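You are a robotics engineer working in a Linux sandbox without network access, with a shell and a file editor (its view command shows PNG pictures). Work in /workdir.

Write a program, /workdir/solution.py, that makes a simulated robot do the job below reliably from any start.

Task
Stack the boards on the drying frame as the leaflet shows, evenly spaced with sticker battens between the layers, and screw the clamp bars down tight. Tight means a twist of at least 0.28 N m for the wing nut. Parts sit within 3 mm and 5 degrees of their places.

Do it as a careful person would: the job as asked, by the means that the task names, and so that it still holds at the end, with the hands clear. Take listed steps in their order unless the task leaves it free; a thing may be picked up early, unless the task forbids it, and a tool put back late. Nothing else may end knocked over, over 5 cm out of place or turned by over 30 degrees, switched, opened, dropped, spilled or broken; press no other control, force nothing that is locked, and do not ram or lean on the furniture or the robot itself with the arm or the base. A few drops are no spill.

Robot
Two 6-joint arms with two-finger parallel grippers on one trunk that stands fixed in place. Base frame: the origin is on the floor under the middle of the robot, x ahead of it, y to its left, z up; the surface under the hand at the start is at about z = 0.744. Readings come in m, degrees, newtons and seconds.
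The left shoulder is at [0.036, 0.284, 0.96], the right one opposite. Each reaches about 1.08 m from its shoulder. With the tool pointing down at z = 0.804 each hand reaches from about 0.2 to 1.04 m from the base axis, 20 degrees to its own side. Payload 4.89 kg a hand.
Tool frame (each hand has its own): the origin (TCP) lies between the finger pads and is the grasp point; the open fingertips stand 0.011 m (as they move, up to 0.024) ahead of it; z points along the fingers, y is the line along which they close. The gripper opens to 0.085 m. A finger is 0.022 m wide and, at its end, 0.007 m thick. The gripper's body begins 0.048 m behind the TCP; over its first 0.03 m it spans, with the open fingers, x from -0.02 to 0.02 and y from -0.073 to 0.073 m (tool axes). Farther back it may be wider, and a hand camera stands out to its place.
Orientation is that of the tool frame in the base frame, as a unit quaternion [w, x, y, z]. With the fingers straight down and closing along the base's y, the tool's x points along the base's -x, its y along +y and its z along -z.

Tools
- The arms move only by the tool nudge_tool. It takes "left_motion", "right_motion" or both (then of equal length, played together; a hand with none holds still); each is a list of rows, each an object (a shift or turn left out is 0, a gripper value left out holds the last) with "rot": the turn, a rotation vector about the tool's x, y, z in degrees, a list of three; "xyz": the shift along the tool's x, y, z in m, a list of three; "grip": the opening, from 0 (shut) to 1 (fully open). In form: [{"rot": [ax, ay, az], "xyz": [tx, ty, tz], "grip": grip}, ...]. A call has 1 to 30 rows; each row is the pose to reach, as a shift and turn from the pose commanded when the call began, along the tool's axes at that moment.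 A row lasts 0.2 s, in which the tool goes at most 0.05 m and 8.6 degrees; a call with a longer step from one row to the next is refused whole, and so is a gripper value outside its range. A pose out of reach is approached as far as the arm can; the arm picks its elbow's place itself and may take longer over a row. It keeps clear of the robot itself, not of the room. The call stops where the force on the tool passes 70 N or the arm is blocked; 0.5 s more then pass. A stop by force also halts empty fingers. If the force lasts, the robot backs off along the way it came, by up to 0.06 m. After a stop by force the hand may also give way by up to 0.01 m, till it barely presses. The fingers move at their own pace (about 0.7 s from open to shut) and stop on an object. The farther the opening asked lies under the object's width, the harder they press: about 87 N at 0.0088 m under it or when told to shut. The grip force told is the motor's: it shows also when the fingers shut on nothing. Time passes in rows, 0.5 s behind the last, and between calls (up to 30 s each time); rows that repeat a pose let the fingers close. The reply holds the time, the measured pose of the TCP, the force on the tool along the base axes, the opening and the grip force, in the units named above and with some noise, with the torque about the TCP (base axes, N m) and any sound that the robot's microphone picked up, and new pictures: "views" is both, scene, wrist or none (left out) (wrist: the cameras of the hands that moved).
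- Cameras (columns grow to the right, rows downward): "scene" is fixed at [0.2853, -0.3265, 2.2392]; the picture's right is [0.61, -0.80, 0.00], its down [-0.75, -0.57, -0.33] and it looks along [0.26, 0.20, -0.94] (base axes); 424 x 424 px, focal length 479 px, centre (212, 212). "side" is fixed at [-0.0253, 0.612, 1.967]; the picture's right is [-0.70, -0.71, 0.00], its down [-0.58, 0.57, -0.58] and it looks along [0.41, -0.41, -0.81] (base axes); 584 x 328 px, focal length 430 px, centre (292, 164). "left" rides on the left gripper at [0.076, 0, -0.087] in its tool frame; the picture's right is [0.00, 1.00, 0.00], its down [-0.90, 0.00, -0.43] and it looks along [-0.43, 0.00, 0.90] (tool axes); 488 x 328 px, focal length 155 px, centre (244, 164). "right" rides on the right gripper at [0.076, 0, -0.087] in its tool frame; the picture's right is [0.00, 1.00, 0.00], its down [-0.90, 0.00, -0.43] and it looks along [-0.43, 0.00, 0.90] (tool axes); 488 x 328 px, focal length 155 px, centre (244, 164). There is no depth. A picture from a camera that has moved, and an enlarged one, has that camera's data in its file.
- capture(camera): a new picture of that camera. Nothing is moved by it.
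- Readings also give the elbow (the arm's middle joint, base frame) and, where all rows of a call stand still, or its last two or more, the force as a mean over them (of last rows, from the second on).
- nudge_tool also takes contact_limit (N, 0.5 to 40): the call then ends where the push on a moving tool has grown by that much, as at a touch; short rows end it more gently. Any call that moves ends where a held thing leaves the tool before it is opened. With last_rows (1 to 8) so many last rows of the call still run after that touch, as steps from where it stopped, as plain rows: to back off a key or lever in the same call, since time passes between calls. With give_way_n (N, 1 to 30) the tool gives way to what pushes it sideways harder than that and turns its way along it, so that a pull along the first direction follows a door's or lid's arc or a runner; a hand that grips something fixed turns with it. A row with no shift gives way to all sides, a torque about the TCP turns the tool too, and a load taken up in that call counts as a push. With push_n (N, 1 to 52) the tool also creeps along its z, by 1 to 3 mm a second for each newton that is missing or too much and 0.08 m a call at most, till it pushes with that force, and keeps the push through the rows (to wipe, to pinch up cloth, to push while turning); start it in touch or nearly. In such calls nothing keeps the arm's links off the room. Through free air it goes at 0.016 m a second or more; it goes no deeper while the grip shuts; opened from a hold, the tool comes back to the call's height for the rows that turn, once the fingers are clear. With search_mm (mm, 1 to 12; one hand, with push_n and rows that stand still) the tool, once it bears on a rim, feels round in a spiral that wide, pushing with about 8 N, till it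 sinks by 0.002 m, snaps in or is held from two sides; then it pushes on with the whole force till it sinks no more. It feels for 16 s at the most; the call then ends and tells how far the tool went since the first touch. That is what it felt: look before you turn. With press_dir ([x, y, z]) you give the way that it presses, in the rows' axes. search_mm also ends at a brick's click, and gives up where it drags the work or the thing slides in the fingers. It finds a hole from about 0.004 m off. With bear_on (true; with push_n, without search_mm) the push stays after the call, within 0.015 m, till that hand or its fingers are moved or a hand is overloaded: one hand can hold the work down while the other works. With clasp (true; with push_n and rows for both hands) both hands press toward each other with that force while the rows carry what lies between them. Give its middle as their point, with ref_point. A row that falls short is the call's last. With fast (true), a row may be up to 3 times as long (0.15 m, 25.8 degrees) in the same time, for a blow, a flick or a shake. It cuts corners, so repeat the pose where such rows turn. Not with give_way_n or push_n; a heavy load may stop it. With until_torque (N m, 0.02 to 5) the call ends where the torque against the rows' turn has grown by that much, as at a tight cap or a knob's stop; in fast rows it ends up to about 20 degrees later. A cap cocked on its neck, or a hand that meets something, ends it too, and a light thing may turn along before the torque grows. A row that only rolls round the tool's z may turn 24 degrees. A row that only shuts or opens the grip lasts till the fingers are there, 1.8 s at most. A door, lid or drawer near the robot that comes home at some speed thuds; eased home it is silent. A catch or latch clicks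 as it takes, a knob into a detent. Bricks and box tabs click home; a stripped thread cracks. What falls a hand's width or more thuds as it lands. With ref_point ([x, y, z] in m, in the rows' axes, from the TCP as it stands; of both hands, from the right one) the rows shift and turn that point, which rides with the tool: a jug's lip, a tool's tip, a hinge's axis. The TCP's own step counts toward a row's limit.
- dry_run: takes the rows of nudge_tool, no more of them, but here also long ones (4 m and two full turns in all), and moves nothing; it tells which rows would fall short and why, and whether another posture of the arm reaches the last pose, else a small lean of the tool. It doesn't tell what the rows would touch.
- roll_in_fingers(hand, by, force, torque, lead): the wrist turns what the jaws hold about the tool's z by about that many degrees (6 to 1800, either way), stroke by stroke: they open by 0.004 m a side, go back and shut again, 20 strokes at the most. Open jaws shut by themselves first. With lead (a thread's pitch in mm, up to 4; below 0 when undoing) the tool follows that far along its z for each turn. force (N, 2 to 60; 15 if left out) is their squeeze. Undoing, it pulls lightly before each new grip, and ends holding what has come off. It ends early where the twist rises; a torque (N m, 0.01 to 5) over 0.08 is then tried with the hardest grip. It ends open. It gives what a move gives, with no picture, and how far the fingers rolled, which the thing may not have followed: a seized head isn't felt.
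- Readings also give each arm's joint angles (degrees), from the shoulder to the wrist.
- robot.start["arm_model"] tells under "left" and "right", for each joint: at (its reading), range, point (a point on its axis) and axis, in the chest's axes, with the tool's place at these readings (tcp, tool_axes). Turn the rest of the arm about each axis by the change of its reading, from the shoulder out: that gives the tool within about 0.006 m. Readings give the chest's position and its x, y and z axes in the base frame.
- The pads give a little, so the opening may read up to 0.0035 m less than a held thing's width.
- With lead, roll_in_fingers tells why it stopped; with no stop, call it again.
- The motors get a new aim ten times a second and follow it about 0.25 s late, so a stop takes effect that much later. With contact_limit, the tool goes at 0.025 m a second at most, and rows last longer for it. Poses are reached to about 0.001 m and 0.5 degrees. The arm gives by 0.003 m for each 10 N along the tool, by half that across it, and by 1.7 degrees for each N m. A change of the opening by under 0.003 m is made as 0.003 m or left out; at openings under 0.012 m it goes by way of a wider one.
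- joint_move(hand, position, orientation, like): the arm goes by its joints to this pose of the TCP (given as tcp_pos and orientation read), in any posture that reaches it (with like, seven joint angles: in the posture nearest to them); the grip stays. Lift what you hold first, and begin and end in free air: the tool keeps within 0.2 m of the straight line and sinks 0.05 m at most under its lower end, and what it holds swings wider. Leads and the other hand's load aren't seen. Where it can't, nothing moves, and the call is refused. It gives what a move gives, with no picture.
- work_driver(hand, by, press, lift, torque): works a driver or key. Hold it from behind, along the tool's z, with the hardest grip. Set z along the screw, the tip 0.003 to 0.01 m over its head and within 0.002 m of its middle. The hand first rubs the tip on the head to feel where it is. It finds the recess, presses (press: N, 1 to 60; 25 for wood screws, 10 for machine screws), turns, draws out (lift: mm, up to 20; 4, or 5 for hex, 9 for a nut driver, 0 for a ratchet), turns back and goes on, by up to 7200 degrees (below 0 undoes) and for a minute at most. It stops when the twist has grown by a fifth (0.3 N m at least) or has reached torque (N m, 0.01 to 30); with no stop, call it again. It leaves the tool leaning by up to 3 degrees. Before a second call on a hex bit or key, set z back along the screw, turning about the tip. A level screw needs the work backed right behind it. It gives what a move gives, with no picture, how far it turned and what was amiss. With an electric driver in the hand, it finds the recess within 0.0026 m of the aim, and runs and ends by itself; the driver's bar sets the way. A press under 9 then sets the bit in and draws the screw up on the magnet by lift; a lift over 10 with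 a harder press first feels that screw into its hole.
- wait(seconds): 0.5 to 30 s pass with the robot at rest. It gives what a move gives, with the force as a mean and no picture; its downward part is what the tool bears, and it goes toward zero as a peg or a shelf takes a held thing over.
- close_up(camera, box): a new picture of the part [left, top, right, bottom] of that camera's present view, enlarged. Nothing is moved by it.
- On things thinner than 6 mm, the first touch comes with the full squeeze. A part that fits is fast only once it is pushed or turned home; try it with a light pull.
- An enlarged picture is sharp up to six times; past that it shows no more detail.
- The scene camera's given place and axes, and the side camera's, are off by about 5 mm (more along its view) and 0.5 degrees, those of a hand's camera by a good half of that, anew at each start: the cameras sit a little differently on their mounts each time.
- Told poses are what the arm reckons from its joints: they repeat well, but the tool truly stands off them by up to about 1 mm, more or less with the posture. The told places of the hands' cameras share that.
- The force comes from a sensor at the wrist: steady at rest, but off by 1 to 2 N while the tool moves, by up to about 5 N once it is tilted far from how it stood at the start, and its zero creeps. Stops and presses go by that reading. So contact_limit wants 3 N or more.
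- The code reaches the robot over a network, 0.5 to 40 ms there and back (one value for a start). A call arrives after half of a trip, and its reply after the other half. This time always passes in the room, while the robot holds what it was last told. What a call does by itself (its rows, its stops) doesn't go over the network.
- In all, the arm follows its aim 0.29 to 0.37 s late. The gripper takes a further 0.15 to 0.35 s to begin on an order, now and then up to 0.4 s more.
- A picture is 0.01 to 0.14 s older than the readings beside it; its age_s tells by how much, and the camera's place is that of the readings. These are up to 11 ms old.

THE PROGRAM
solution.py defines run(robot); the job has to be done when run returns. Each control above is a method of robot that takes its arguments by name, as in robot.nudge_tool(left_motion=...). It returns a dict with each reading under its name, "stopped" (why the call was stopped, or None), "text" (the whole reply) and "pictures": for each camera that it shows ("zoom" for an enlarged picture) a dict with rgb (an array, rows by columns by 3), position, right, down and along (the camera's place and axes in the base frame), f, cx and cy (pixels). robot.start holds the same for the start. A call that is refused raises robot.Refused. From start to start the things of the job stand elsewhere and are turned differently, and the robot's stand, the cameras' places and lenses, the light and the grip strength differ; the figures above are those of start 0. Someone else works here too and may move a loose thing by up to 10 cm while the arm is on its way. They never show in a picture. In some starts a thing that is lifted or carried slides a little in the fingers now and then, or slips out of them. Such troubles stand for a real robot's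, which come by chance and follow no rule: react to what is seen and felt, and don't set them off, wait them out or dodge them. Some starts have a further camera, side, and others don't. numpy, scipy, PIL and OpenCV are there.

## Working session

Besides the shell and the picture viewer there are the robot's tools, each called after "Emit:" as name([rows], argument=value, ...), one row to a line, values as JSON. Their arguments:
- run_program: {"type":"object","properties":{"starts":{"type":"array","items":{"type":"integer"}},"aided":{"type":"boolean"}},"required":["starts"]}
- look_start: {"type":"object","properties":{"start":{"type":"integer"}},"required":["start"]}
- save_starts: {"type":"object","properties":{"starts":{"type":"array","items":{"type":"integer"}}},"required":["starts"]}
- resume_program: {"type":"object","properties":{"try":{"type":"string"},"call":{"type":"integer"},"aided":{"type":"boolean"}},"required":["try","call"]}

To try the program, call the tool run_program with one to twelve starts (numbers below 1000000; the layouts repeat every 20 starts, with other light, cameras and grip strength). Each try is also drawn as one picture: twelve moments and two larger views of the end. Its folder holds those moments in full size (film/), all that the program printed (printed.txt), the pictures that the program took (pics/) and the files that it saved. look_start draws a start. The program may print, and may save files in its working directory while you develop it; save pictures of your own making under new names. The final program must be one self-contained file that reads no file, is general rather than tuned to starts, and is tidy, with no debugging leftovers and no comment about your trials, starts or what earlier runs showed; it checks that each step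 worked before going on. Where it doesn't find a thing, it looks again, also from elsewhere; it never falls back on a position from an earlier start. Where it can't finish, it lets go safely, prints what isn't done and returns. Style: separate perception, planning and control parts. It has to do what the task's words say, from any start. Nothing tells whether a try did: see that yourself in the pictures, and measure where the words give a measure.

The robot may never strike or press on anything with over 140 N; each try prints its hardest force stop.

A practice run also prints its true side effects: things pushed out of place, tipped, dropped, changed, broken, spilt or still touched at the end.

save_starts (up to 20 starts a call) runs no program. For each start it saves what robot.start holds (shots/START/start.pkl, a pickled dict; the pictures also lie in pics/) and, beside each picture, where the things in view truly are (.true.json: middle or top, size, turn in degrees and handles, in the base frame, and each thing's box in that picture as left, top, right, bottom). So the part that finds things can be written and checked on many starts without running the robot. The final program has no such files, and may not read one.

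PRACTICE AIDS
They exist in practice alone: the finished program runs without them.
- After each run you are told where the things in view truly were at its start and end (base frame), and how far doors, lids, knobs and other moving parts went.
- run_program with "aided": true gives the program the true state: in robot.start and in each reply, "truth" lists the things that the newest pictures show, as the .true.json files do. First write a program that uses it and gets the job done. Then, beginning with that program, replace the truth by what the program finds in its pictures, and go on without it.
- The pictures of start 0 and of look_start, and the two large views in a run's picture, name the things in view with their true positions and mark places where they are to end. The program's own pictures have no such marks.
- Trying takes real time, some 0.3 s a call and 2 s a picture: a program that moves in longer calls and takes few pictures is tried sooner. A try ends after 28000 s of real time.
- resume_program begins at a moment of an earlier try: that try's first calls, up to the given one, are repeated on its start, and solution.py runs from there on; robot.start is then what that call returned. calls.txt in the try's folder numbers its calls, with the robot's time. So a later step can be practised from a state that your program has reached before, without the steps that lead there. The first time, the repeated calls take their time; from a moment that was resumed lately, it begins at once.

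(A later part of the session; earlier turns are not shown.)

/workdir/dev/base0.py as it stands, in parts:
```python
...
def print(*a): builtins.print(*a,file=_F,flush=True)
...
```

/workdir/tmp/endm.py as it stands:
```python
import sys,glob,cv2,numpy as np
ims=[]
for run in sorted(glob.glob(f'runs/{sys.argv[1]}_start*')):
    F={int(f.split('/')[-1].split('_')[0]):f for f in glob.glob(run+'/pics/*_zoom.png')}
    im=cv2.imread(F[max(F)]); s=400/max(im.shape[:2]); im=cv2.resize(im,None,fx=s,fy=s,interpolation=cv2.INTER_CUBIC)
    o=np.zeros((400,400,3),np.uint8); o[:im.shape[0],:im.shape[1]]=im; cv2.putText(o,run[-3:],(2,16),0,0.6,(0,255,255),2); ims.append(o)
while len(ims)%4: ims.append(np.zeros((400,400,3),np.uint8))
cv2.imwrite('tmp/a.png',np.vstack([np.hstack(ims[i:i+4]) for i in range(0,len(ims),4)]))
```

View /workdir/tmp/a.png

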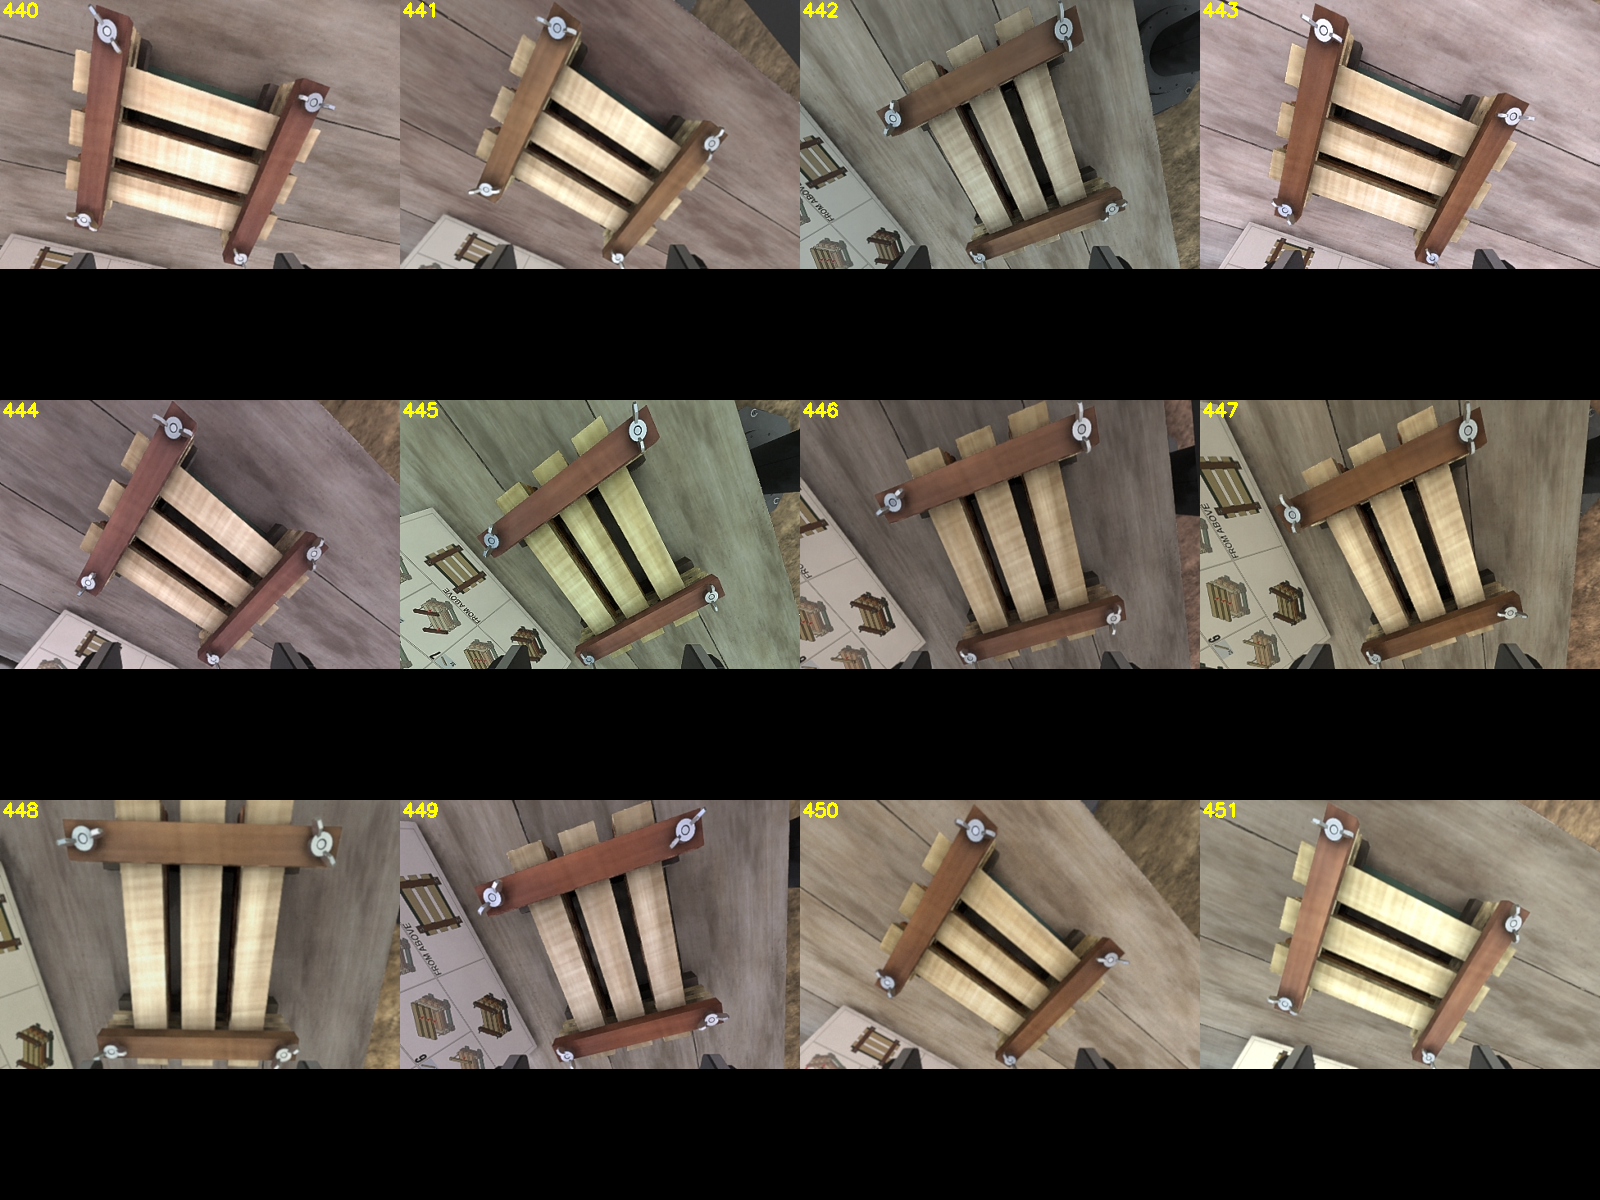

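Emit:
run_program(starts=[452,453,454,455,456,457,458,459,463,465,471,487])

```text
start 452: the program ran to its end; ended at 1898 s after 1077 calls; force stops 0; side effects: none; picture: runs/050_start452/film.png
truly, at the start (base frame, m): drying frame middle [0.673, -0.009, 0.827], turned -99.0 degrees; dark board middle [0.519, 0.426, 0.756], turned -97.0 degrees; dark board middle [0.796, 0.297, 0.756], turned -98.0 degrees; dark board middle [0.4, -0.342, 0.756], turned -92.0 degrees; sticker batten middle [0.559, -0.309, 0.754], turned -96.0 degrees; sticker batten middle [0.604, -0.311, 0.754], turned -98.0 degrees; orange board middle [0.574, 0.36, 0.756], turned -97.0 degrees; orange board middle [0.718, 0.312, 0.756], turned -92.0 degrees; orange board middle [0.939, 0.365, 0.756], turned -96.0 degrees; sticker batten middle [0.657, -0.317, 0.754], turned -96.0 degrees; sticker batten middle [0.718, -0.332, 0.754], turned -96.0 degrees; pale board middle [0.64, 0.343, 0.756], turned -99.0 degrees; pale board middle [0.866, 0.307, 0.756], turned -97.0 degrees; pale board middle [0.494, -0.349, 0.756], turned -97.0 degrees; clamp bar middle [0.77, -0.358, 0.758], turned -101.0 degrees; clamp bar middle [0.858, -0.293, 0.758], turned -95.0 degrees
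truly, at the end (base frame, m): drying frame middle [0.672, -0.009, 0.827], turned -100.0 degrees; dark board middle [0.673, -0.009, 0.802], turned -100.0 degrees; dark board middle [0.612, 0.002, 0.802], turned -100.0 degrees; dark board middle [0.734, -0.018, 0.802], turned -100.0 degrees; sticker batten middle [0.654, -0.117, 0.85], turned -10.0 degrees; sticker batten middle [0.654, -0.117, 0.818], turned -10.0 degrees; orange board middle [0.612, 0.002, 0.833], turned -100.0 degrees; orange board middle [0.672, -0.01, 0.834], turned -100.0 degrees; orange board middle [0.734, -0.02, 0.834], turned -100.0 degrees; sticker batten middle [0.693, 0.1, 0.818], turned -10.0 degrees; sticker batten middle [0.692, 0.1, 0.849], turned -10.0 degrees; pale board middle [0.672, -0.009, 0.865], turned -100.0 degrees; pale board middle [0.611, 0.002, 0.865], turned -101.0 degrees; pale board middle [0.733, -0.02, 0.865], turned -100.0 degrees; clamp bar middle [0.691, 0.099, 0.885], turned -10.0 degrees; clamp bar middle [0.654, -0.117, 0.885], turned -10.0 degrees
The stack is built and all wing nuts are tight.

start 453: the program ran to its end; ended at 1842 s after 1057 calls; force stops 0; side effects: none; picture: runs/050_start453/film.png
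truly, at the start (base frame, m): drying frame middle [0.546, -0.006, 0.818], turned -92.0 degrees; dark board middle [0.349, 0.335, 0.747], turned -87.0 degrees; dark board middle [0.656, 0.346, 0.747], turned -90.0 degrees; dark board middle [0.326, -0.372, 0.747], turned -98.0 degrees; sticker batten middle [0.484, -0.322, 0.745], turned -91.0 degrees; sticker batten middle [0.536, -0.356, 0.745], turned -92.0 degrees; orange board middle [0.436, 0.342, 0.747], turned -96.0 degrees; orange board middle [0.578, 0.324, 0.747], turned 87.0 degrees; orange board middle [0.827, 0.296, 0.747], turned -88.0 degrees; sticker batten middle [0.584, -0.338, 0.745], turned -92.0 degrees; sticker batten middle [0.638, -0.326, 0.745], turned -88.0 degrees; pale board middle [0.51, 0.362, 0.747], turned -90.0 degrees; pale board middle [0.735, 0.312, 0.747], turned -95.0 degrees; pale board middle [0.415, -0.327, 0.747], turned -96.0 degrees; clamp bar middle [0.706, -0.221, 0.749], turned -92.0 degrees; clamp bar middle [0.759, -0.336, 0.749], turned -91.0 degrees
truly, at the end (base frame, m): drying frame middle [0.545, -0.006, 0.818], turned -93.0 degrees; dark board middle [0.545, -0.006, 0.793], turned -93.0 degrees; dark board middle [0.483, -0.003, 0.793], turned -93.0 degrees; dark board middle [0.607, -0.009, 0.793], turned -93.0 degrees; sticker batten middle [0.54, -0.116, 0.809], turned -3.0 degrees; sticker batten middle [0.551, 0.104, 0.841], turned -3.0 degrees; orange board middle [0.484, -0.003, 0.825], turned -93.0 degrees; orange board middle [0.545, -0.006, 0.825], turned 87.0 degrees; orange board middle [0.607, -0.01, 0.825], turned -93.0 degrees; sticker batten middle [0.551, 0.104, 0.809], turned -3.0 degrees; sticker batten middle [0.54, -0.115, 0.841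], turned -3.0 degrees; pale board middle [0.607, -0.01, 0.857], turned -93.0 degrees; pale board middle [0.483, -0.004, 0.856], turned -93.0 degrees; pale board middle [0.546, -0.006, 0.857], turned -93.0 degrees; clamp bar middle [0.54, -0.115, 0.876], turned -3.0 degrees; clamp bar middle [0.55, 0.104, 0.877], turned -3.0 degrees
Setback: the sticker batten slipped out of the fingers
Setback: the clamp bar slipped out of the fingers
The stack is built and all wing nuts are tight.

start 454: the program ran to its end; ended at 1927 s after 1156 calls; force stops 0; side effects: none; picture: runs/050_start454/film.png
truly, at the start (base frame, m): drying frame middle [0.621, 0.027, 0.826], turned -86.0 degrees; dark board middle [0.402, 0.343, 0.755], turned -95.0 degrees; dark board middle [0.709, 0.378, 0.755], turned -88.0 degrees; dark board middle [0.366, -0.294, 0.755], turned -96.0 degrees; sticker batten middle [0.516, -0.326, 0.753], turned -94.0 degrees; sticker batten middle [0.575, -0.284, 0.753], turned -92.0 degrees; orange board middle [0.499, 0.487, 0.755], turned -94.0 degrees; orange board middle [0.626, 0.392, 0.755], turned -93.0 degrees; orange board middle [0.848, 0.368, 0.755], turned -95.0 degrees; sticker batten middle [0.635, -0.297, 0.753], turned -93.0 degrees; sticker batten middle [0.687, -0.3, 0.753], turned -93.0 degrees; pale board middle [0.56, 0.36, 0.755], turned -93.0 degrees; pale board middle [0.783, 0.371, 0.755], turned -93.0 degrees; pale board middle [0.445, -0.329, 0.755], turned -90.0 degrees; clamp bar middle [0.733, -0.288, 0.757], turned -94.0 degrees; clamp bar middle [0.919, -0.292, 0.757], turned -112.0 degrees
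truly, at the end (base frame, m): drying frame middle [0.619, 0.027, 0.826], turned -87.0 degrees; dark board middle [0.619, 0.027, 0.801], turned -87.0 degrees; dark board middle [0.558, 0.024, 0.801], turned -87.0 degrees; dark board middle [0.68, 0.03, 0.801], turned -87.0 degrees; sticker batten middle [0.613, 0.137, 0.848], turned 3.0 degrees; sticker batten middle [0.626, -0.083, 0.817], turned -176.0 degrees; orange board middle [0.682, 0.031, 0.832], turned -87.0 degrees; orange board middle [0.619, 0.027, 0.832], turned -87.0 degrees; orange board middle [0.557, 0.023, 0.832], turned -87.0 degrees; sticker batten middle [0.613, 0.137, 0.816], turned 3.0 degrees; sticker batten middle [0.625, -0.083, 0.848], turned 3.0 degrees; pale board middle [0.619, 0.027, 0.864], turned -87.0 degrees; pale board middle [0.558, 0.024, 0.864], turned -87.0 degrees; pale board middle [0.68, 0.031, 0.864], turned -87.0 degrees; clamp bar middle [0.624, -0.083, 0.884], turned -177.0 degrees; clamp bar middle [0.613, 0.137, 0.884], turned 3.0 degrees
Setback: the orange board is no longer where it was
The stack is built and all wing nuts are tight.

start 455: the program ran to its end; ended at 1815 s after 1001 calls; force stops 0; side effects: none; picture: runs/050_start455/film.png
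truly, at the start (base frame, m): drying frame middle [0.671, -0.059, 0.824], turned -80.0 degrees; dark board middle [0.346, 0.208, 0.753], turned -78.0 degrees; dark board middle [0.653, 0.284, 0.753], turned -79.0 degrees; dark board middle [0.521, -0.483, 0.753], turned -81.0 degrees; sticker batten middle [0.653, -0.374, 0.751], turned -75.0 degrees; sticker batten middle [0.726, -0.442, 0.751], turned -78.0 degrees; orange board middle [0.432, 0.247, 0.753], turned -76.0 degrees; orange board middle [0.576, 0.27, 0.753], turned -76.0 degrees; orange board middle [0.802, 0.356, 0.753], turned -77.0 degrees; sticker batten middle [0.761, -0.38, 0.751], turned -78.0 degrees; sticker batten middle [0.813, -0.381, 0.751], turned -74.0 degrees; pale board middle [0.493, 0.273, 0.753], turned -76.0 degrees; pale board middle [0.75, 0.293, 0.753], turned -75.0 degrees; pale board middle [0.602, -0.444, 0.753], turned -74.0 degrees; clamp bar middle [0.895, -0.408, 0.755], turned 103.0 degrees; clamp bar middle [0.946, -0.259, 0.755], turned -73.0 degrees
truly, at the end (base frame, m): drying frame middle [0.671, -0.059, 0.824], turned -80.0 degrees; dark board middle [0.672, -0.059, 0.799], turned -80.0 degrees; dark board middle [0.611, -0.07, 0.799], turned -80.0 degrees; dark board middle [0.732, -0.048, 0.799], turned -80.0 degrees; sticker batten middle [0.691, -0.168, 0.815], turned -170.0 degrees; sticker batten middle [0.652, 0.049, 0.846], turned 10.0 degrees; orange board middle [0.611, -0.07, 0.831], turned -80.0 degrees; orange board middle [0.671, -0.059, 0.831], turned -80.0 degrees; orange board middle [0.733, -0.048, 0.831], turned -80.0 degrees; sticker batten middle [0.653, 0.05, 0.815], turned 10.0 degrees; sticker batten middle [0.691, -0.168, 0.847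], turned -170.0 degrees; pale board middle [0.611, -0.07, 0.862], turned -80.0 degrees; pale board middle [0.671, -0.059, 0.862], turned -80.0 degrees; pale board middle [0.732, -0.048, 0.863], turned -80.0 degrees; clamp bar middle [0.651, 0.049, 0.882], turned -170.0 degrees; clamp bar middle [0.691, -0.168, 0.882], turned -170.0 degrees
The stack is built and all wing nuts are tight.

start 456: the program ran to its end; ended at 1840 s after 1028 calls; force stops 0; side effects: none; picture: runs/050_start456/film.png
truly, at the start (base frame, m): drying frame middle [0.625, 0.023, 0.819], turned -83.0 degrees; dark board middle [0.38, 0.32, 0.748], turned -78.0 degrees; dark board middle [0.668, 0.388, 0.748], turned -77.0 degrees; dark board middle [0.477, -0.329, 0.748], turned -84.0 degrees; sticker batten middle [0.631, -0.345, 0.746], turned -81.0 degrees; sticker batten middle [0.678, -0.316, 0.746], turned -80.0 degrees; orange board middle [0.459, 0.323, 0.748], turned -83.0 degrees; orange board middle [0.599, 0.362, 0.748], turned -81.0 degrees; orange board middle [0.815, 0.383, 0.748], turned -78.0 degrees; sticker batten middle [0.732, -0.33, 0.746], turned -85.0 degrees; sticker batten middle [0.779, -0.307, 0.746], turned -83.0 degrees; pale board middle [0.515, 0.393, 0.748], turned -82.0 degrees; pale board middle [0.743, 0.381, 0.748], turned -82.0 degrees; pale board middle [0.563, -0.368, 0.748], turned -78.0 degrees; clamp bar middle [0.833, -0.27, 0.75], turned -86.0 degrees; clamp bar middle [1.018, -0.307, 0.75], turned 92.0 degrees
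truly, at the end (base frame, m): drying frame middle [0.624, 0.023, 0.819], turned -84.0 degrees; dark board middle [0.624, 0.023, 0.794], turned -83.0 degrees; dark board middle [0.563, 0.017, 0.794], turned -84.0 degrees; dark board middle [0.686, 0.03, 0.794], turned -83.0 degrees; sticker batten middle [0.637, -0.086, 0.842], turned 6.0 degrees; sticker batten middle [0.637, -0.086, 0.81], turned 6.0 degrees; orange board middle [0.563, 0.015, 0.826], turned -84.0 degrees; orange board middle [0.626, 0.023, 0.826], turned -84.0 degrees; orange board middle [0.686, 0.029, 0.826], turned -84.0 degrees; sticker batten middle [0.613, 0.132, 0.841], turned 6.0 degrees; sticker batten middle [0.613, 0.133, 0.81], turned 6.0 degrees; pale board middle [0.563, 0.016, 0.857], turned -84.0 degrees; pale board middle [0.624, 0.023, 0.857], turned -84.0 degrees; pale board middle [0.687, 0.029, 0.858], turned -84.0 degrees; clamp bar middle [0.636, -0.086, 0.878], turned -173.0 degrees; clamp bar middle [0.612, 0.132, 0.877], turned -173.0 degrees
Setback: the dark board slipped out of the fingers
Setback: the orange board slipped out of the fingers
The stack is built and all wing nuts are tight.

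start 457: the program ran to its end; ended at 2047 s after 1202 calls; force stops 0; side effects: none; picture: runs/050_start457/film.png
truly, at the start (base frame, m): drying frame middle [0.495, 0.037, 0.815], turned -91.0 degrees; dark board middle [0.283, 0.4, 0.744], turned -91.0 degrees; dark board middle [0.575, 0.398, 0.744], turned -94.0 degrees; dark board middle [0.25, -0.257, 0.744], turned -89.0 degrees; sticker batten middle [0.407, -0.294, 0.742], turned -88.0 degrees; sticker batten middle [0.458, -0.276, 0.742], turned -93.0 degrees; orange board middle [0.358, 0.403, 0.744], turned -91.0 degrees; orange board middle [0.505, 0.363, 0.744], turned -91.0 degrees; orange board middle [0.749, 0.419, 0.744], turned -89.0 degrees; sticker batten middle [0.524, -0.303, 0.742], turned -91.0 degrees; sticker batten middle [0.59, -0.278, 0.742], turned -91.0 degrees; pale board middle [0.425, 0.369, 0.744], turned -95.0 degrees; pale board middle [0.679, 0.373, 0.744], turned -91.0 degrees; pale board middle [0.336, -0.287, 0.744], turned -87.0 degrees; clamp bar middle [0.64, -0.286, 0.746], turned -94.0 degrees; clamp bar middle [0.727, -0.338, 0.746], turned -98.0 degrees
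truly, at the end (base frame, m): drying frame middle [0.496, 0.037, 0.815], turned -91.0 degrees; dark board middle [0.496, 0.038, 0.79], turned -91.0 degrees; dark board middle [0.434, 0.038, 0.79], turned -91.0 degrees; dark board middle [0.558, 0.036, 0.79], turned -91.0 degrees; sticker batten middle [0.497, 0.147, 0.838], turned -1.0 degrees; sticker batten middle [0.493, -0.073, 0.806], turned -1.0 degrees; orange board middle [0.433, 0.04, 0.822], turned -91.0 degrees; orange board middle [0.496, 0.037, 0.822], turned -91.0 degrees; orange board middle [0.558, 0.036, 0.822], turned -91.0 degrees; sticker batten middle [0.494, -0.073, 0.838], turned -1.0 degrees; sticker batten middle [0.497, 0.148, 0.806], turned -1.0 degrees; pale board middle [0.496, 0.038, 0.854], turned -91.0 degrees; pale board middle [0.558, 0.037, 0.854], turned -91.0 degrees; pale board middle [0.434, 0.039, 0.854], turned -91.0 degrees; clamp bar middle [0.494, -0.073, 0.874], turned -1.0 degrees; clamp bar middle [0.497, 0.147, 0.874], turned -2.0 degrees
Setback: the wing nut slipped out of the fingers
The stack is built and all wing nuts are tight.

start 458: the program ran to its end; ended at 1782 s after 1031 calls; force stops 0; side effects: none; picture: runs/050_start458/film.png
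truly, at the start (base frame, m): drying frame middle [0.668, -0.065, 0.811], turned -68.0 degrees; dark board middle [0.387, 0.234, 0.74], turned -81.0 degrees; dark board middle [0.673, 0.298, 0.74], turned -74.0 degrees; dark board middle [0.54, -0.449, 0.74], turned -76.0 degrees; sticker batten middle [0.685, -0.383, 0.738], turned -77.0 degrees; sticker batten middle [0.736, -0.392, 0.738], turned -77.0 degrees; orange board middle [0.463, 0.237, 0.74], turned -76.0 degrees; orange board middle [0.592, 0.311, 0.74], turned -76.0 degrees; orange board middle [0.824, 0.373, 0.74], turned -85.0 degrees; sticker batten middle [0.798, -0.423, 0.738], turned -79.0 degrees; sticker batten middle [0.831, -0.347, 0.738], turned -77.0 degrees; pale board middle [0.535, 0.254, 0.74], turned -76.0 degrees; pale board middle [0.751, 0.305, 0.74], turned -77.0 degrees; pale board middle [0.631, -0.462, 0.74], turned -76.0 degrees; clamp bar middle [0.902, -0.355, 0.742], turned -72.0 degrees; clamp bar middle [0.97, -0.376, 0.742], turned -75.0 degrees
truly, at the end (base frame, m): drying frame middle [0.667, -0.064, 0.811], turned -68.0 degrees; dark board middle [0.666, -0.064, 0.786], turned -68.0 degrees; dark board middle [0.608, -0.087, 0.786], turned -68.0 degrees; dark board middle [0.725, -0.042, 0.786], turned -69.0 degrees; sticker batten middle [0.707, -0.166, 0.802], turned -159.0 degrees; sticker batten middle [0.707, -0.166, 0.834], turned -159.0 degrees; orange board middle [0.666, -0.065, 0.818], turned -68.0 degrees; orange board middle [0.609, -0.088, 0.818], turned -69.0 degrees; orange board middle [0.724, -0.042, 0.818], turned -68.0 degrees; sticker batten middle [0.627, 0.037, 0.833], turned 22.0 degrees; sticker batten middle [0.627, 0.038, 0.802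], turned -158.0 degrees; pale board middle [0.666, -0.065, 0.849], turned -68.0 degrees; pale board middle [0.608, -0.088, 0.849], turned -68.0 degrees; pale board middle [0.724, -0.042, 0.849], turned -68.0 degrees; clamp bar middle [0.707, -0.166, 0.87], turned -158.0 degrees; clamp bar middle [0.626, 0.037, 0.869], turned 22.0 degrees
The stack is built and all wing nuts are tight.

start 459: the program ran to its end; ended at 1936 s after 1110 calls; force stops 0; side effects: none; picture: runs/050_start459/film.png
truly, at the start (base frame, m): drying frame middle [0.708, -0.018, 0.816], turned -105.0 degrees; dark board middle [0.566, 0.388, 0.745], turned -104.0 degrees; dark board middle [0.865, 0.338, 0.745], turned -104.0 degrees; dark board middle [0.373, -0.253, 0.745], turned -104.0 degrees; sticker batten middle [0.522, -0.328, 0.743], turned -99.0 degrees; sticker batten middle [0.594, -0.312, 0.743], turned -106.0 degrees; orange board middle [0.651, 0.447, 0.745], turned -103.0 degrees; orange board middle [0.797, 0.373, 0.745], turned -101.0 degrees; orange board middle [0.978, 0.206, 0.745], turned -110.0 degrees; sticker batten middle [0.633, -0.328, 0.743], turned -105.0 degrees; sticker batten middle [0.673, -0.339, 0.743], turned 74.0 degrees; pale board middle [0.698, 0.354, 0.745], turned -105.0 degrees; pale board middle [0.923, 0.293, 0.745], turned -105.0 degrees; pale board middle [0.451, -0.313, 0.745], turned -107.0 degrees; clamp bar middle [0.744, -0.358, 0.747], turned -105.0 degrees; clamp bar middle [0.786, -0.421, 0.747], turned 78.0 degrees
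truly, at the end (base frame, m): drying frame middle [0.708, -0.016, 0.816], turned -105.0 degrees; dark board middle [0.708, -0.017, 0.791], turned -106.0 degrees; dark board middle [0.648, 0.0, 0.791], turned -106.0 degrees; dark board middle [0.768, -0.033, 0.791], turned -106.0 degrees; sticker batten middle [0.737, 0.09, 0.839], turned -16.0 degrees; sticker batten middle [0.679, -0.123, 0.807], turned -15.0 degrees; orange board middle [0.768, -0.033, 0.823], turned -106.0 degrees; orange board middle [0.648, 0.001, 0.823], turned -106.0 degrees; orange board middle [0.708, -0.016, 0.823], turned -106.0 degrees; sticker batten middle [0.737, 0.089, 0.807], turned -16.0 degrees; sticker batten middle [0.678, -0.122, 0.839], turned 164.0 degrees; pale board middle [0.707, -0.016, 0.855], turned -106.0 degrees; pale board middle [0.648, 0.002, 0.855], turned -106.0 degrees; pale board middle [0.767, -0.033, 0.855], turned -106.0 degrees; clamp bar middle [0.678, -0.121, 0.875], turned -16.0 degrees; clamp bar middle [0.737, 0.089, 0.875], turned 164.0 degrees
The stack is built and all wing nuts are tight.

start 463: the program ran to its end; ended at 1867 s after 1061 calls; force stops 0; side effects: none; picture: runs/050_start463/film.png
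truly, at the start (base frame, m): drying frame middle [0.647, 0.017, 0.819], turned -83.0 degrees; dark board middle [0.353, 0.389, 0.748], turned 101.0 degrees; dark board middle [0.667, 0.417, 0.748], turned -83.0 degrees; dark board middle [0.452, -0.394, 0.748], turned -85.0 degrees; sticker batten middle [0.57, -0.314, 0.746], turned -81.0 degrees; sticker batten middle [0.645, -0.302, 0.746], turned -82.0 degrees; orange board middle [0.442, 0.323, 0.748], turned -86.0 degrees; orange board middle [0.604, 0.351, 0.748], turned -86.0 degrees; orange board middle [0.832, 0.418, 0.748], turned -85.0 degrees; sticker batten middle [0.69, -0.307, 0.746], turned -84.0 degrees; sticker batten middle [0.736, -0.276, 0.746], turned -83.0 degrees; pale board middle [0.521, 0.392, 0.748], turned -79.0 degrees; pale board middle [0.764, 0.352, 0.748], turned -80.0 degrees; pale board middle [0.515, -0.382, 0.748], turned -86.0 degrees; clamp bar middle [0.809, -0.322, 0.75], turned -84.0 degrees; clamp bar middle [0.852, -0.215, 0.75], turned 98.0 degrees
truly, at the end (base frame, m): drying frame middle [0.645, 0.016, 0.819], turned -85.0 degrees; dark board middle [0.646, 0.017, 0.794], turned 95.0 degrees; dark board middle [0.583, 0.011, 0.794], turned -85.0 degrees; dark board middle [0.707, 0.022, 0.794], turned -85.0 degrees; sticker batten middle [0.636, 0.125, 0.842], turned 5.0 degrees; sticker batten middle [0.636, 0.126, 0.81], turned 5.0 degrees; orange board middle [0.582, 0.011, 0.826], turned -85.0 degrees; orange board middle [0.644, 0.016, 0.826], turned -85.0 degrees; orange board middle [0.707, 0.021, 0.826], turned -85.0 degrees; sticker batten middle [0.654, -0.094, 0.842], turned -175.0 degrees; sticker batten middle [0.655, -0.093, 0.81], turned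 -175.0 degrees; pale board middle [0.582, 0.011, 0.857], turned -86.0 degrees; pale board middle [0.644, 0.016, 0.858], turned -85.0 degrees; pale board middle [0.705, 0.021, 0.858], turned -85.0 degrees; clamp bar middle [0.636, 0.125, 0.878], turned 5.0 degrees; clamp bar middle [0.654, -0.094, 0.877], turned -175.0 degrees
Setback: the pale board is no longer where it was
The stack is built and all wing nuts are tight.

start 465: the program ran to its end; ended at 1860 s after 1021 calls; force stops 0; side effects: none; picture: runs/050_start465/film.png
truly, at the start (base frame, m): drying frame middle [0.631, -0.016, 0.813], turned -79.0 degrees; dark board middle [0.329, 0.285, 0.742], turned -79.0 degrees; dark board middle [0.635, 0.324, 0.742], turned -76.0 degrees; dark board middle [0.481, -0.437, 0.742], turned -72.0 degrees; sticker batten middle [0.646, -0.413, 0.74], turned -77.0 degrees; sticker batten middle [0.69, -0.364, 0.74], turned -79.0 degrees; orange board middle [0.41, 0.278, 0.742], turned -77.0 degrees; orange board middle [0.556, 0.329, 0.742], turned -74.0 degrees; orange board middle [0.764, 0.387, 0.742], turned -82.0 degrees; sticker batten middle [0.73, -0.342, 0.74], turned -77.0 degrees; sticker batten middle [0.783, -0.33, 0.74], turned -77.0 degrees; pale board middle [0.463, 0.323, 0.742], turned -78.0 degrees; pale board middle [0.698, 0.328, 0.742], turned -78.0 degrees; pale board middle [0.573, -0.394, 0.742], turned -76.0 degrees; clamp bar middle [0.832, -0.319, 0.744], turned -79.0 degrees; clamp bar middle [0.87, -0.216, 0.744], turned 103.0 degrees
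truly, at the end (base frame, m): drying frame middle [0.631, -0.016, 0.813], turned -79.0 degrees; dark board middle [0.631, -0.015, 0.788], turned -79.0 degrees; dark board middle [0.571, -0.028, 0.788], turned -79.0 degrees; dark board middle [0.693, -0.004, 0.788], turned -79.0 degrees; sticker batten middle [0.61, 0.092, 0.836], turned 11.0 degrees; sticker batten middle [0.653, -0.123, 0.836], turned -169.0 degrees; orange board middle [0.57, -0.028, 0.82], turned -78.0 degrees; orange board middle [0.631, -0.016, 0.82], turned -78.0 degrees; orange board middle [0.692, -0.004, 0.82], turned -78.0 degrees; sticker batten middle [0.653, -0.124, 0.804], turned -169.0 degrees; sticker batten middle [0.61, 0.093, 0.804], turned 11.0 degrees; pale board middle [0.57, -0.028, 0.852], turned -79.0 degrees; pale board middle [0.631, -0.016, 0.852], turned -79.0 degrees; pale board middle [0.691, -0.004, 0.852], turned -79.0 degrees; clamp bar middle [0.609, 0.092, 0.872], turned 12.0 degrees; clamp bar middle [0.652, -0.123, 0.872], turned 12.0 degrees
Setback: the fingers did not close on the wing nut
The stack is built and all wing nuts are tight.

start 471: the program ran to its end; ended at 1854 s after 1066 calls; force stops 0; side effects: none; picture: runs/050_start471/film.png
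truly, at the start (base frame, m): drying frame middle [0.537, -0.024, 0.818], turned -95.0 degrees; dark board middle [0.359, 0.353, 0.747], turned -91.0 degrees; dark board middle [0.662, 0.381, 0.747], turned -94.0 degrees; dark board middle [0.311, -0.395, 0.747], turned -94.0 degrees; sticker batten middle [0.45, -0.342, 0.745], turned -94.0 degrees; sticker batten middle [0.492, -0.363, 0.745], turned -95.0 degrees; orange board middle [0.446, 0.332, 0.747], turned -94.0 degrees; orange board middle [0.594, 0.297, 0.747], turned -94.0 degrees; orange board middle [0.803, 0.294, 0.747], turned -92.0 degrees; sticker batten middle [0.562, -0.332, 0.745], turned -97.0 degrees; sticker batten middle [0.617, -0.34, 0.745], turned -94.0 degrees; pale board middle [0.505, 0.319, 0.747], turned -95.0 degrees; pale board middle [0.723, 0.306, 0.747], turned -96.0 degrees; pale board middle [0.382, -0.364, 0.747], turned -91.0 degrees; clamp bar middle [0.675, -0.346, 0.749], turned 92.0 degrees; clamp bar middle [0.775, -0.397, 0.749], turned -98.0 degrees
truly, at the end (base frame, m): drying frame middle [0.538, -0.025, 0.818], turned -96.0 degrees; dark board middle [0.538, -0.025, 0.793], turned -96.0 degrees; dark board middle [0.477, -0.019, 0.793], turned -96.0 degrees; dark board middle [0.6, -0.031, 0.793], turned -95.0 degrees; sticker batten middle [0.528, -0.134, 0.84], turned -6.0 degrees; sticker batten middle [0.55, 0.085, 0.84], turned -6.0 degrees; orange board middle [0.477, -0.019, 0.824], turned -96.0 degrees; orange board middle [0.539, -0.025, 0.824], turned -96.0 degrees; orange board middle [0.6, -0.031, 0.824], turned -96.0 degrees; sticker batten middle [0.527, -0.134, 0.809], turned -6.0 degrees; sticker batten middle [0.55, 0.084, 0.808], turned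 -6.0 degrees; pale board middle [0.538, -0.025, 0.856], turned -95.0 degrees; pale board middle [0.6, -0.031, 0.856], turned -96.0 degrees; pale board middle [0.477, -0.019, 0.856], turned -96.0 degrees; clamp bar middle [0.528, -0.134, 0.876], turned 174.0 degrees; clamp bar middle [0.548, 0.084, 0.876], turned -6.0 degrees
The stack is built and all wing nuts are tight.

start 487: the program ran to its end; ended at 1834 s after 989 calls; force stops 0; side effects: none; picture: runs/050_start487/film.png
truly, at the start (base frame, m): drying frame middle [0.662, -0.065, 0.811], turned -90.0 degrees; dark board middle [0.48, 0.334, 0.74], turned -107.0 degrees; dark board middle [0.771, 0.271, 0.74], turned -99.0 degrees; dark board middle [0.358, -0.363, 0.74], turned -98.0 degrees; sticker batten middle [0.504, -0.351, 0.738], turned -103.0 degrees; sticker batten middle [0.549, -0.403, 0.738], turned -103.0 degrees; orange board middle [0.551, 0.3, 0.74], turned -100.0 degrees; orange board middle [0.69, 0.297, 0.74], turned -100.0 degrees; orange board middle [0.936, 0.28, 0.74], turned -99.0 degrees; sticker batten middle [0.604, -0.398, 0.738], turned -96.0 degrees; sticker batten middle [0.671, -0.425, 0.738], turned -99.0 degrees; pale board middle [0.624, 0.287, 0.74], turned -100.0 degrees; pale board middle [0.846, 0.303, 0.74], turned -100.0 degrees; pale board middle [0.44, -0.372, 0.74], turned -101.0 degrees; clamp bar middle [0.732, -0.4, 0.742], turned -98.0 degrees; clamp bar middle [0.781, -0.427, 0.742], turned -100.0 degrees
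truly, at the end (base frame, m): drying frame middle [0.662, -0.066, 0.811], turned -91.0 degrees; dark board middle [0.662, -0.066, 0.786], turned -91.0 degrees; dark board middle [0.6, -0.065, 0.786], turned -91.0 degrees; dark board middle [0.724, -0.067, 0.786], turned -91.0 degrees; sticker batten middle [0.66, -0.176, 0.802], turned 179.0 degrees; sticker batten middle [0.66, -0.176, 0.834], turned 179.0 degrees; orange board middle [0.6, -0.065, 0.818], turned -91.0 degrees; orange board middle [0.662, -0.066, 0.818], turned -91.0 degrees; orange board middle [0.725, -0.067, 0.818], turned -91.0 degrees; sticker batten middle [0.664, 0.044, 0.802], turned -1.0 degrees; sticker batten middle [0.665, 0.044, 0.833], turned -1.0 degrees; pale board middle [0.662, -0.066, 0.849], turned -91.0 degrees; pale board middle [0.724, -0.067, 0.85], turned -91.0 degrees; pale board middle [0.599, -0.065, 0.849], turned -91.0 degrees; clamp bar middle [0.664, 0.044, 0.869], turned -1.0 degrees; clamp bar middle [0.66, -0.176, 0.87], turned 179.0 degrees
Setback: the sticker batten slipped out of the fingers
Setback: the pale board slipped out of the fingers
Setback: the clamp bar is no longer where it was
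The stack is built and all wing nuts are tight.
```

```bash
cd /workdir; cat > tmp/chk50.py <<'E'
import numpy as np
# mm and degrees, true end state: frame; then kind x y z turn
D={
452:"672 -9 827 -100;d 673 -9 802 -100;d 612 2 802 -100;d 734 -18 802 -100;s 654 -117 850 -10;s 654 -117 818 -10;o 612 2 833 -100;o 672 -10 834 -100;o 734 -20 834 -100;s 693 100 818 -10;s 692 100 849 -10;p 672 -9 865 -100;p 611 2 865 -101;p 733 -20 865 -100;c 691 99 885 -10;c 654 -117 885 -10",
453:"545 -6 818 -93;d 545 -6 793 -93;d 483 -3 793 -93;d 607 -9 793 -93;s 540 -116 809 -3;s 551 104 841 -3;o 484 -3 825 -93;o 545 -6 825 87;o 607 -10 825 -93;s 551 104 809 -3;s 540 -115 841 -3;p 607 -10 857 -93;p 483 -4 856 -93;p 546 -6 857 -93;c 540 -115 876 -3;c 550 104 877 -3",
454:"619 27 826 -87;d 619 27 801 -87;d 558 24 801 -87;d 680 30 801 -87;s 613 137 848 3;s 626 -83 817 -176;o 682 31 832 -87;o 619 27 832 -87;o 557 23 832 -87;s 613 137 816 3;s 625 -83 848 3;p 619 27 864 -87;p 558 24 864 -87;p 680 31 864 -87;c 624 -83 884 -177;c 613 137 884 3",
455:"671 -59 824 -80;d 672 -59 799 -80;d 611 -70 799 -80;d 732 -48 799 -80;s 691 -168 815 -170;s 652 49 846 10;o 611 -70 831 -80;o 671 -59 831 -80;o 733 -48 831 -80;s 653 50 815 10;s 691 -168 847 -170;p 611 -70 862 -80;p 671 -59 862 -80;p 732 -48 863 -80;c 651 49 882 -170;c 691 -168 882 -170",
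456:"624 23 819 -84;d 624 23 794 -83;d 563 17 794 -84;d 686 30 794 -83;s 637 -86 842 6;s 637 -86 810 6;o 563 15 826 -84;o 626 23 826 -84;o 686 29 826 -84;s 613 132 841 6;s 613 133 810 6;p 563 16 857 -84;p 624 23 857 -84;p 687 29 858 -84;c 636 -86 878 -173;c 612 132 877 -173",
457:"496 37 815 -91;d 496 38 790 -91;d 434 38 790 -91;d 558 36 790 -91;s 497 147 838 -1;s 493 -73 806 -1;o 433 40 822 -91;o 496 37 822 -91;o 558 36 822 -91;s 494 -73 838 -1;s 497 148 806 -1;p 496 38 854 -91;p 558 37 854 -91;p 434 39 854 -91;c 494 -73 874 -1;c 497 147 874 -2",
458:"667 -64 811 -68;d 666 -64 786 -68;d 608 -87 786 -68;d 725 -42 786 -69;s 707 -166 802 -159;s 707 -166 834 -159;o 666 -65 818 -68;o 609 -88 818 -69;o 724 -42 818 -68;s 627 37 833 22;s 627 38 802 -158;p 666 -65 849 -68;p 608 -88 849 -68;p 724 -42 849 -68;c 707 -166 870 -158;c 626 37 869 22",
459:"708 -16 816 -105;d 708 -17 791 -106;d 648 0 791 -106;d 768 -33 791 -106;s 737 90 839 -16;s 679 -123 807 -15;o 768 -33 823 -106;o 648 1 823 -106;o 708 -16 823 -106;s 737 89 807 -16;s 678 -122 839 164;p 707 -16 855 -106;p 648 2 855 -106;p 767 -33 855 -106;c 678 -121 875 -16;c 737 89 875 164",
463:"645 16 819 -85;d 646 17 794 95;d 583 11 794 -85;d 707 22 794 -85;s 636 125 842 5;s 636 126 810 5;o 582 11 826 -85;o 644 16 826 -85;o 707 21 826 -85;s 654 -94 842 -175;s 655 -93 810 -175;p 582 11 857 -86;p 644 16 858 -85;p 705 21 858 -85;c 636 125 878 5;c 654 -94 877 -175",
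465:"631 -16 813 -79;d 631 -15 788 -79;d 571 -28 788 -79;d 693 -4 788 -79;s 610 92 836 11;s 653 -123 836 -169;o 570 -28 820 -78;o 631 -16 820 -78;o 692 -4 820 -78;s 653 -124 804 -169;s 610 93 804 11;p 570 -28 852 -79;p 631 -16 852 -79;p 691 -4 852 -79;c 609 92 872 12;c 652 -123 872 12",
471:"538 -25 818 -96;d 538 -25 793 -96;d 477 -19 793 -96;d 600 -31 793 -95;s 528 -134 840 -6;s 550 85 840 -6;o 477 -19 824 -96;o 539 -25 824 -96;o 600 -31 824 -96;s 527 -134 809 -6;s 550 84 808 -6;p 538 -25 856 -95;p 600 -31 856 -96;p 477 -19 856 -96;c 528 -134 876 174;c 548 84 876 -6",
487:"662 -66 811 -91;d 662 -66 786 -91;d 600 -65 786 -91;d 724 -67 786 -91;s 660 -176 802 179;s 660 -176 834 179;o 600 -65 818 -91;o 662 -66 818 -91;o 725 -67 818 -91;s 664 44 802 -1;s 665 44 833 -1;p 662 -66 849 -91;p 724 -67 850 -91;p 599 -65 849 -91;c 664 44 869 -1;c 660 -176 870 179"}
P={'d':[(0,v,-25) for v in(-62,0,62)],'o':[(0,v,7) for v in(-62,0,62)],'p':[(0,v,39) for v in(-62,0,62)],'s':[(u,0,z) for u in(-110,110) for z in(-9,23)],'c':[(u,0,59) for u in(-110,110)]}
for s,t in D.items():
    r=t.split(';'); F=np.array(r[0].split(),float); a=np.radians(F[3]); R=np.array([[np.cos(a),np.sin(a),0],[-np.sin(a),np.cos(a),0],[0,0,1]])
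    used=set(); w=0; wa=0
    for q in r[1:]:
        k,*v=q.split(); v=np.array(v,float); l=R@(v[:3]-F[:3]); d=np.linalg.norm(np.array(P[k])-l,axis=1); used.add((k,d.argmin())); w=max(w,d.min())
        wa=max(wa,abs((v[3]-F[3]-(90 if k in'sc' else 0)+90)%180-90))
    print(s,len(used),'places filled; worst %.1f mm, %.0f deg'%(w,wa))
E
python3 tmp/chk50.py; sed -i 's/o=np.zeros((400,400,3)/o=np.zeros((272,400,3)/; s/o\[:im.shape\[0\],:im.shape\[1\]\]=im/im=im[:272]; o[:im.shape[0],:im.shape[1]]=im/' tmp/endm.py; python3 tmp/endm.py 050
echo; grep -c slipped runs/0{49,50}_start*/printed.txt | awk -F: '$2>0{n++;s+=$2}END{print n" tries, "s" slips"}'; cat runs/0{49,50}_start*/printed.txt | sed 's/the [a-z]* \(board\|batten\|bar\)/PART/' | sort | uniq -c; grep -l "no longer" runs/0{49,50}_start*/printed.txt | wc -l; md5sum solution.py runs/050_start487/solution.py; grep -n -i "twist\|TIGHT" solution.py | head -40
```

```text
452 15 places filled; worst 2.0 mm, 1 deg
453 15 places filled; worst 1.6 mm, 0 deg
454 15 places filled; worst 1.7 mm, 1 deg
455 15 places filled; worst 1.5 mm, 0 deg
456 15 places filled; worst 2.0 mm, 1 deg
457 15 places filled; worst 2.2 mm, 1 deg
458 15 places filled; worst 2.0 mm, 1 deg
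459 15 places filled; worst 2.0 mm, 1 deg
463 15 places filled; worst 1.8 mm, 1 deg
465 15 places filled; worst 1.4 mm, 1 deg
471 15 places filled; worst 1.8 mm, 1 deg
487 15 places filled; worst 1.5 mm, 0 deg

9 tries, 22 slips
     10 Setback: PART is no longer where it was
     18 Setback: PART slipped out of the fingers
      1 Setback: PART was hemmed in
      1 Setback: a pose was out of the left arm's reach
      1 Setback: the fingers did not close on the wing nut
      4 Setback: the wing nut slipped out of the fingers
     24 The stack is built and all wing nuts are tight.
10
976b8cef0f12f59a87f5a819c2d7c9ef  solution.py
976b8cef0f12f59a87f5a819c2d7c9ef  runs/050_start487/solution.py
1234:    The other grasps serve to get it out of a tight place.
1463:SEATED_TWIST = 0.2  # N m; the nut has met its bar
1464:TIGHT_TWIST = 0.6  # on top of what it takes to keep the nut turning; the task asks for 0.28
1465:MOST_TWIST = 3.0  # more would pry the fingers open
1632:    def wind(self, angle, swing, gap, twist):
1633:        """Screws a nut on, stroke by stroke, till it resists with a twist; returns the angle that is left."""
1639:            if self.torque[2] < TIGHT_TWIST and not NUT.length - 0.004 < self.gap < DRIVE_GAP + 0.006:
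1644:                                until_torque=np.clip(twist - self.torque[2], 0.4 * twist, twist))
1646:            if stopped or self.torque[2] > twist:
1652:            if self.torque[2] < SEATED_TWIST:
1653:                angle = self.wind(angle, 22.5, gap, SEATED_TWIST)
1655:    def screw_down(self, twists):
1658:        While the stack gives, the twist grows slowly; once the nut is home, it grows steeply. Each step's twist
1661:        self.wind(720, 4, BOSS_GAP, SEATED_TWIST)
1665:                self.wind(3, 3, 0.0, 1.5 * MOST_TWIST)
1666:                twists.append(self.torque[2])
1667:                turning = ndimage.median_filter([SEATED_TWIST] * 3 + twists[:-4], 3, mode="mirror").max()
1668:                if twists[-1] > min(turning + TIGHT_TWIST, MOST_TWIST):
1670:            raise Setback("the wing nut does not get tight")
1675:        """Eases the twist that the arm has stored, which would jerk the hand or the frame round on letting go."""
1677:            if self.torque[2] > 1.5 * SEATED_TWIST:
2144:        self.slack = {slot: [] for slot in SLOTS if slot.kind is NUT}  # nuts yet to be tightened, and twists felt
2168:        """Fills the next slot, or else tightens the next pair of nuts."""
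2170:            return self.tighten(max(self.slack, key=self.bench.stands_high))
2368:                           push_n=max(arm.force[2], -2) + 4, until_torque=SEATED_TWIST)
2378:    def tighten(self, first):
2379:        """Tightens a nut and the one across the frame, while each hand steadies the frame for the other.
2431:            print(f"Not done. Not in place: {', '.join(missing) or 'nothing'}. Wing nuts not tight: {len(self.slack)}.")
2433:            print("The stack is built and all wing nuts are tight.")
```

View /workdir/tmp/a.png

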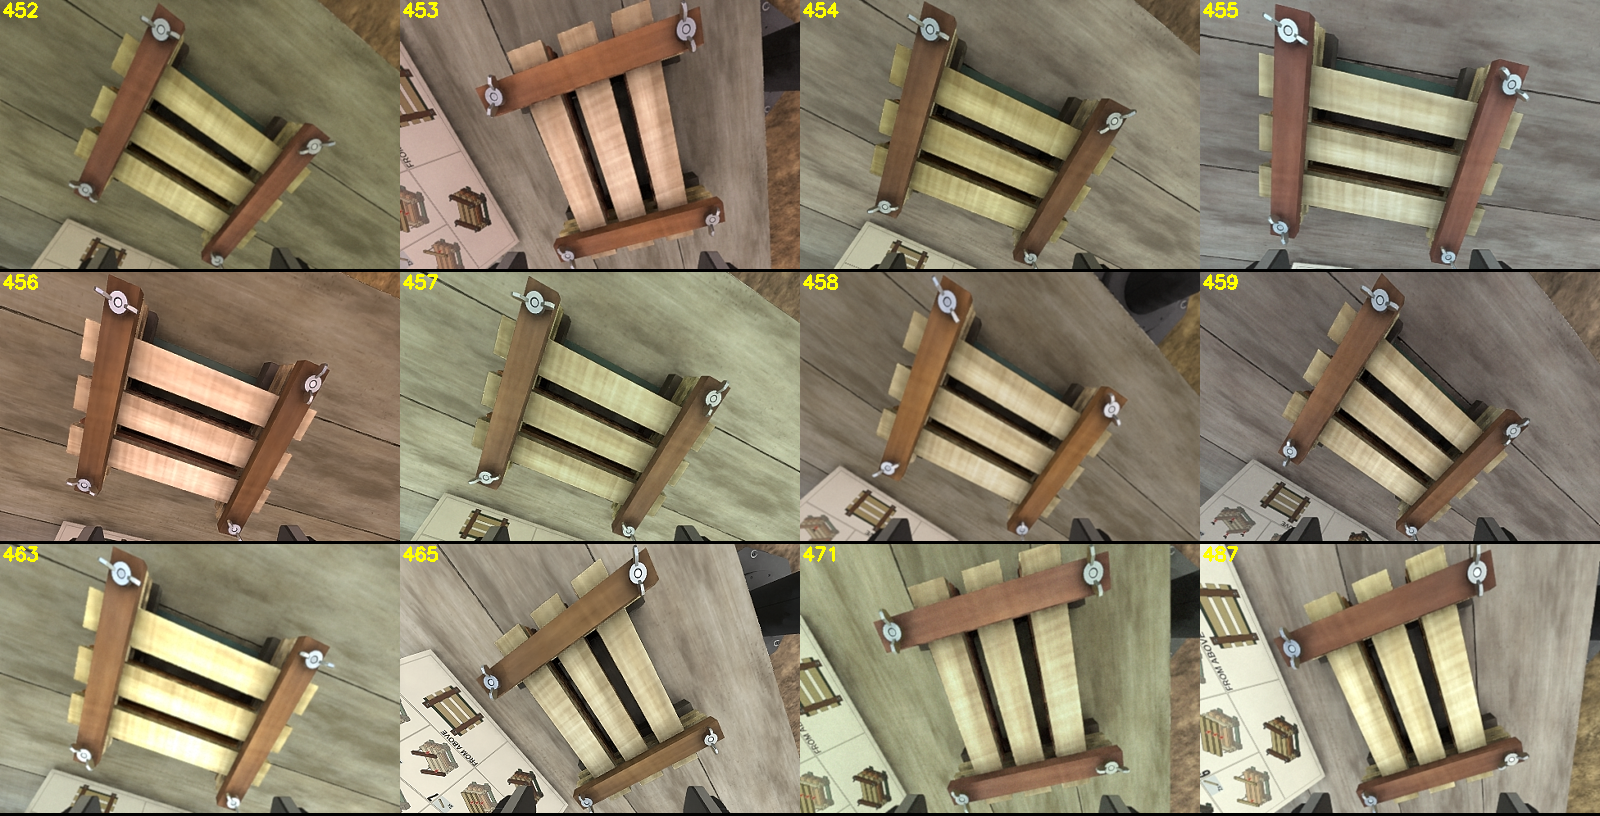

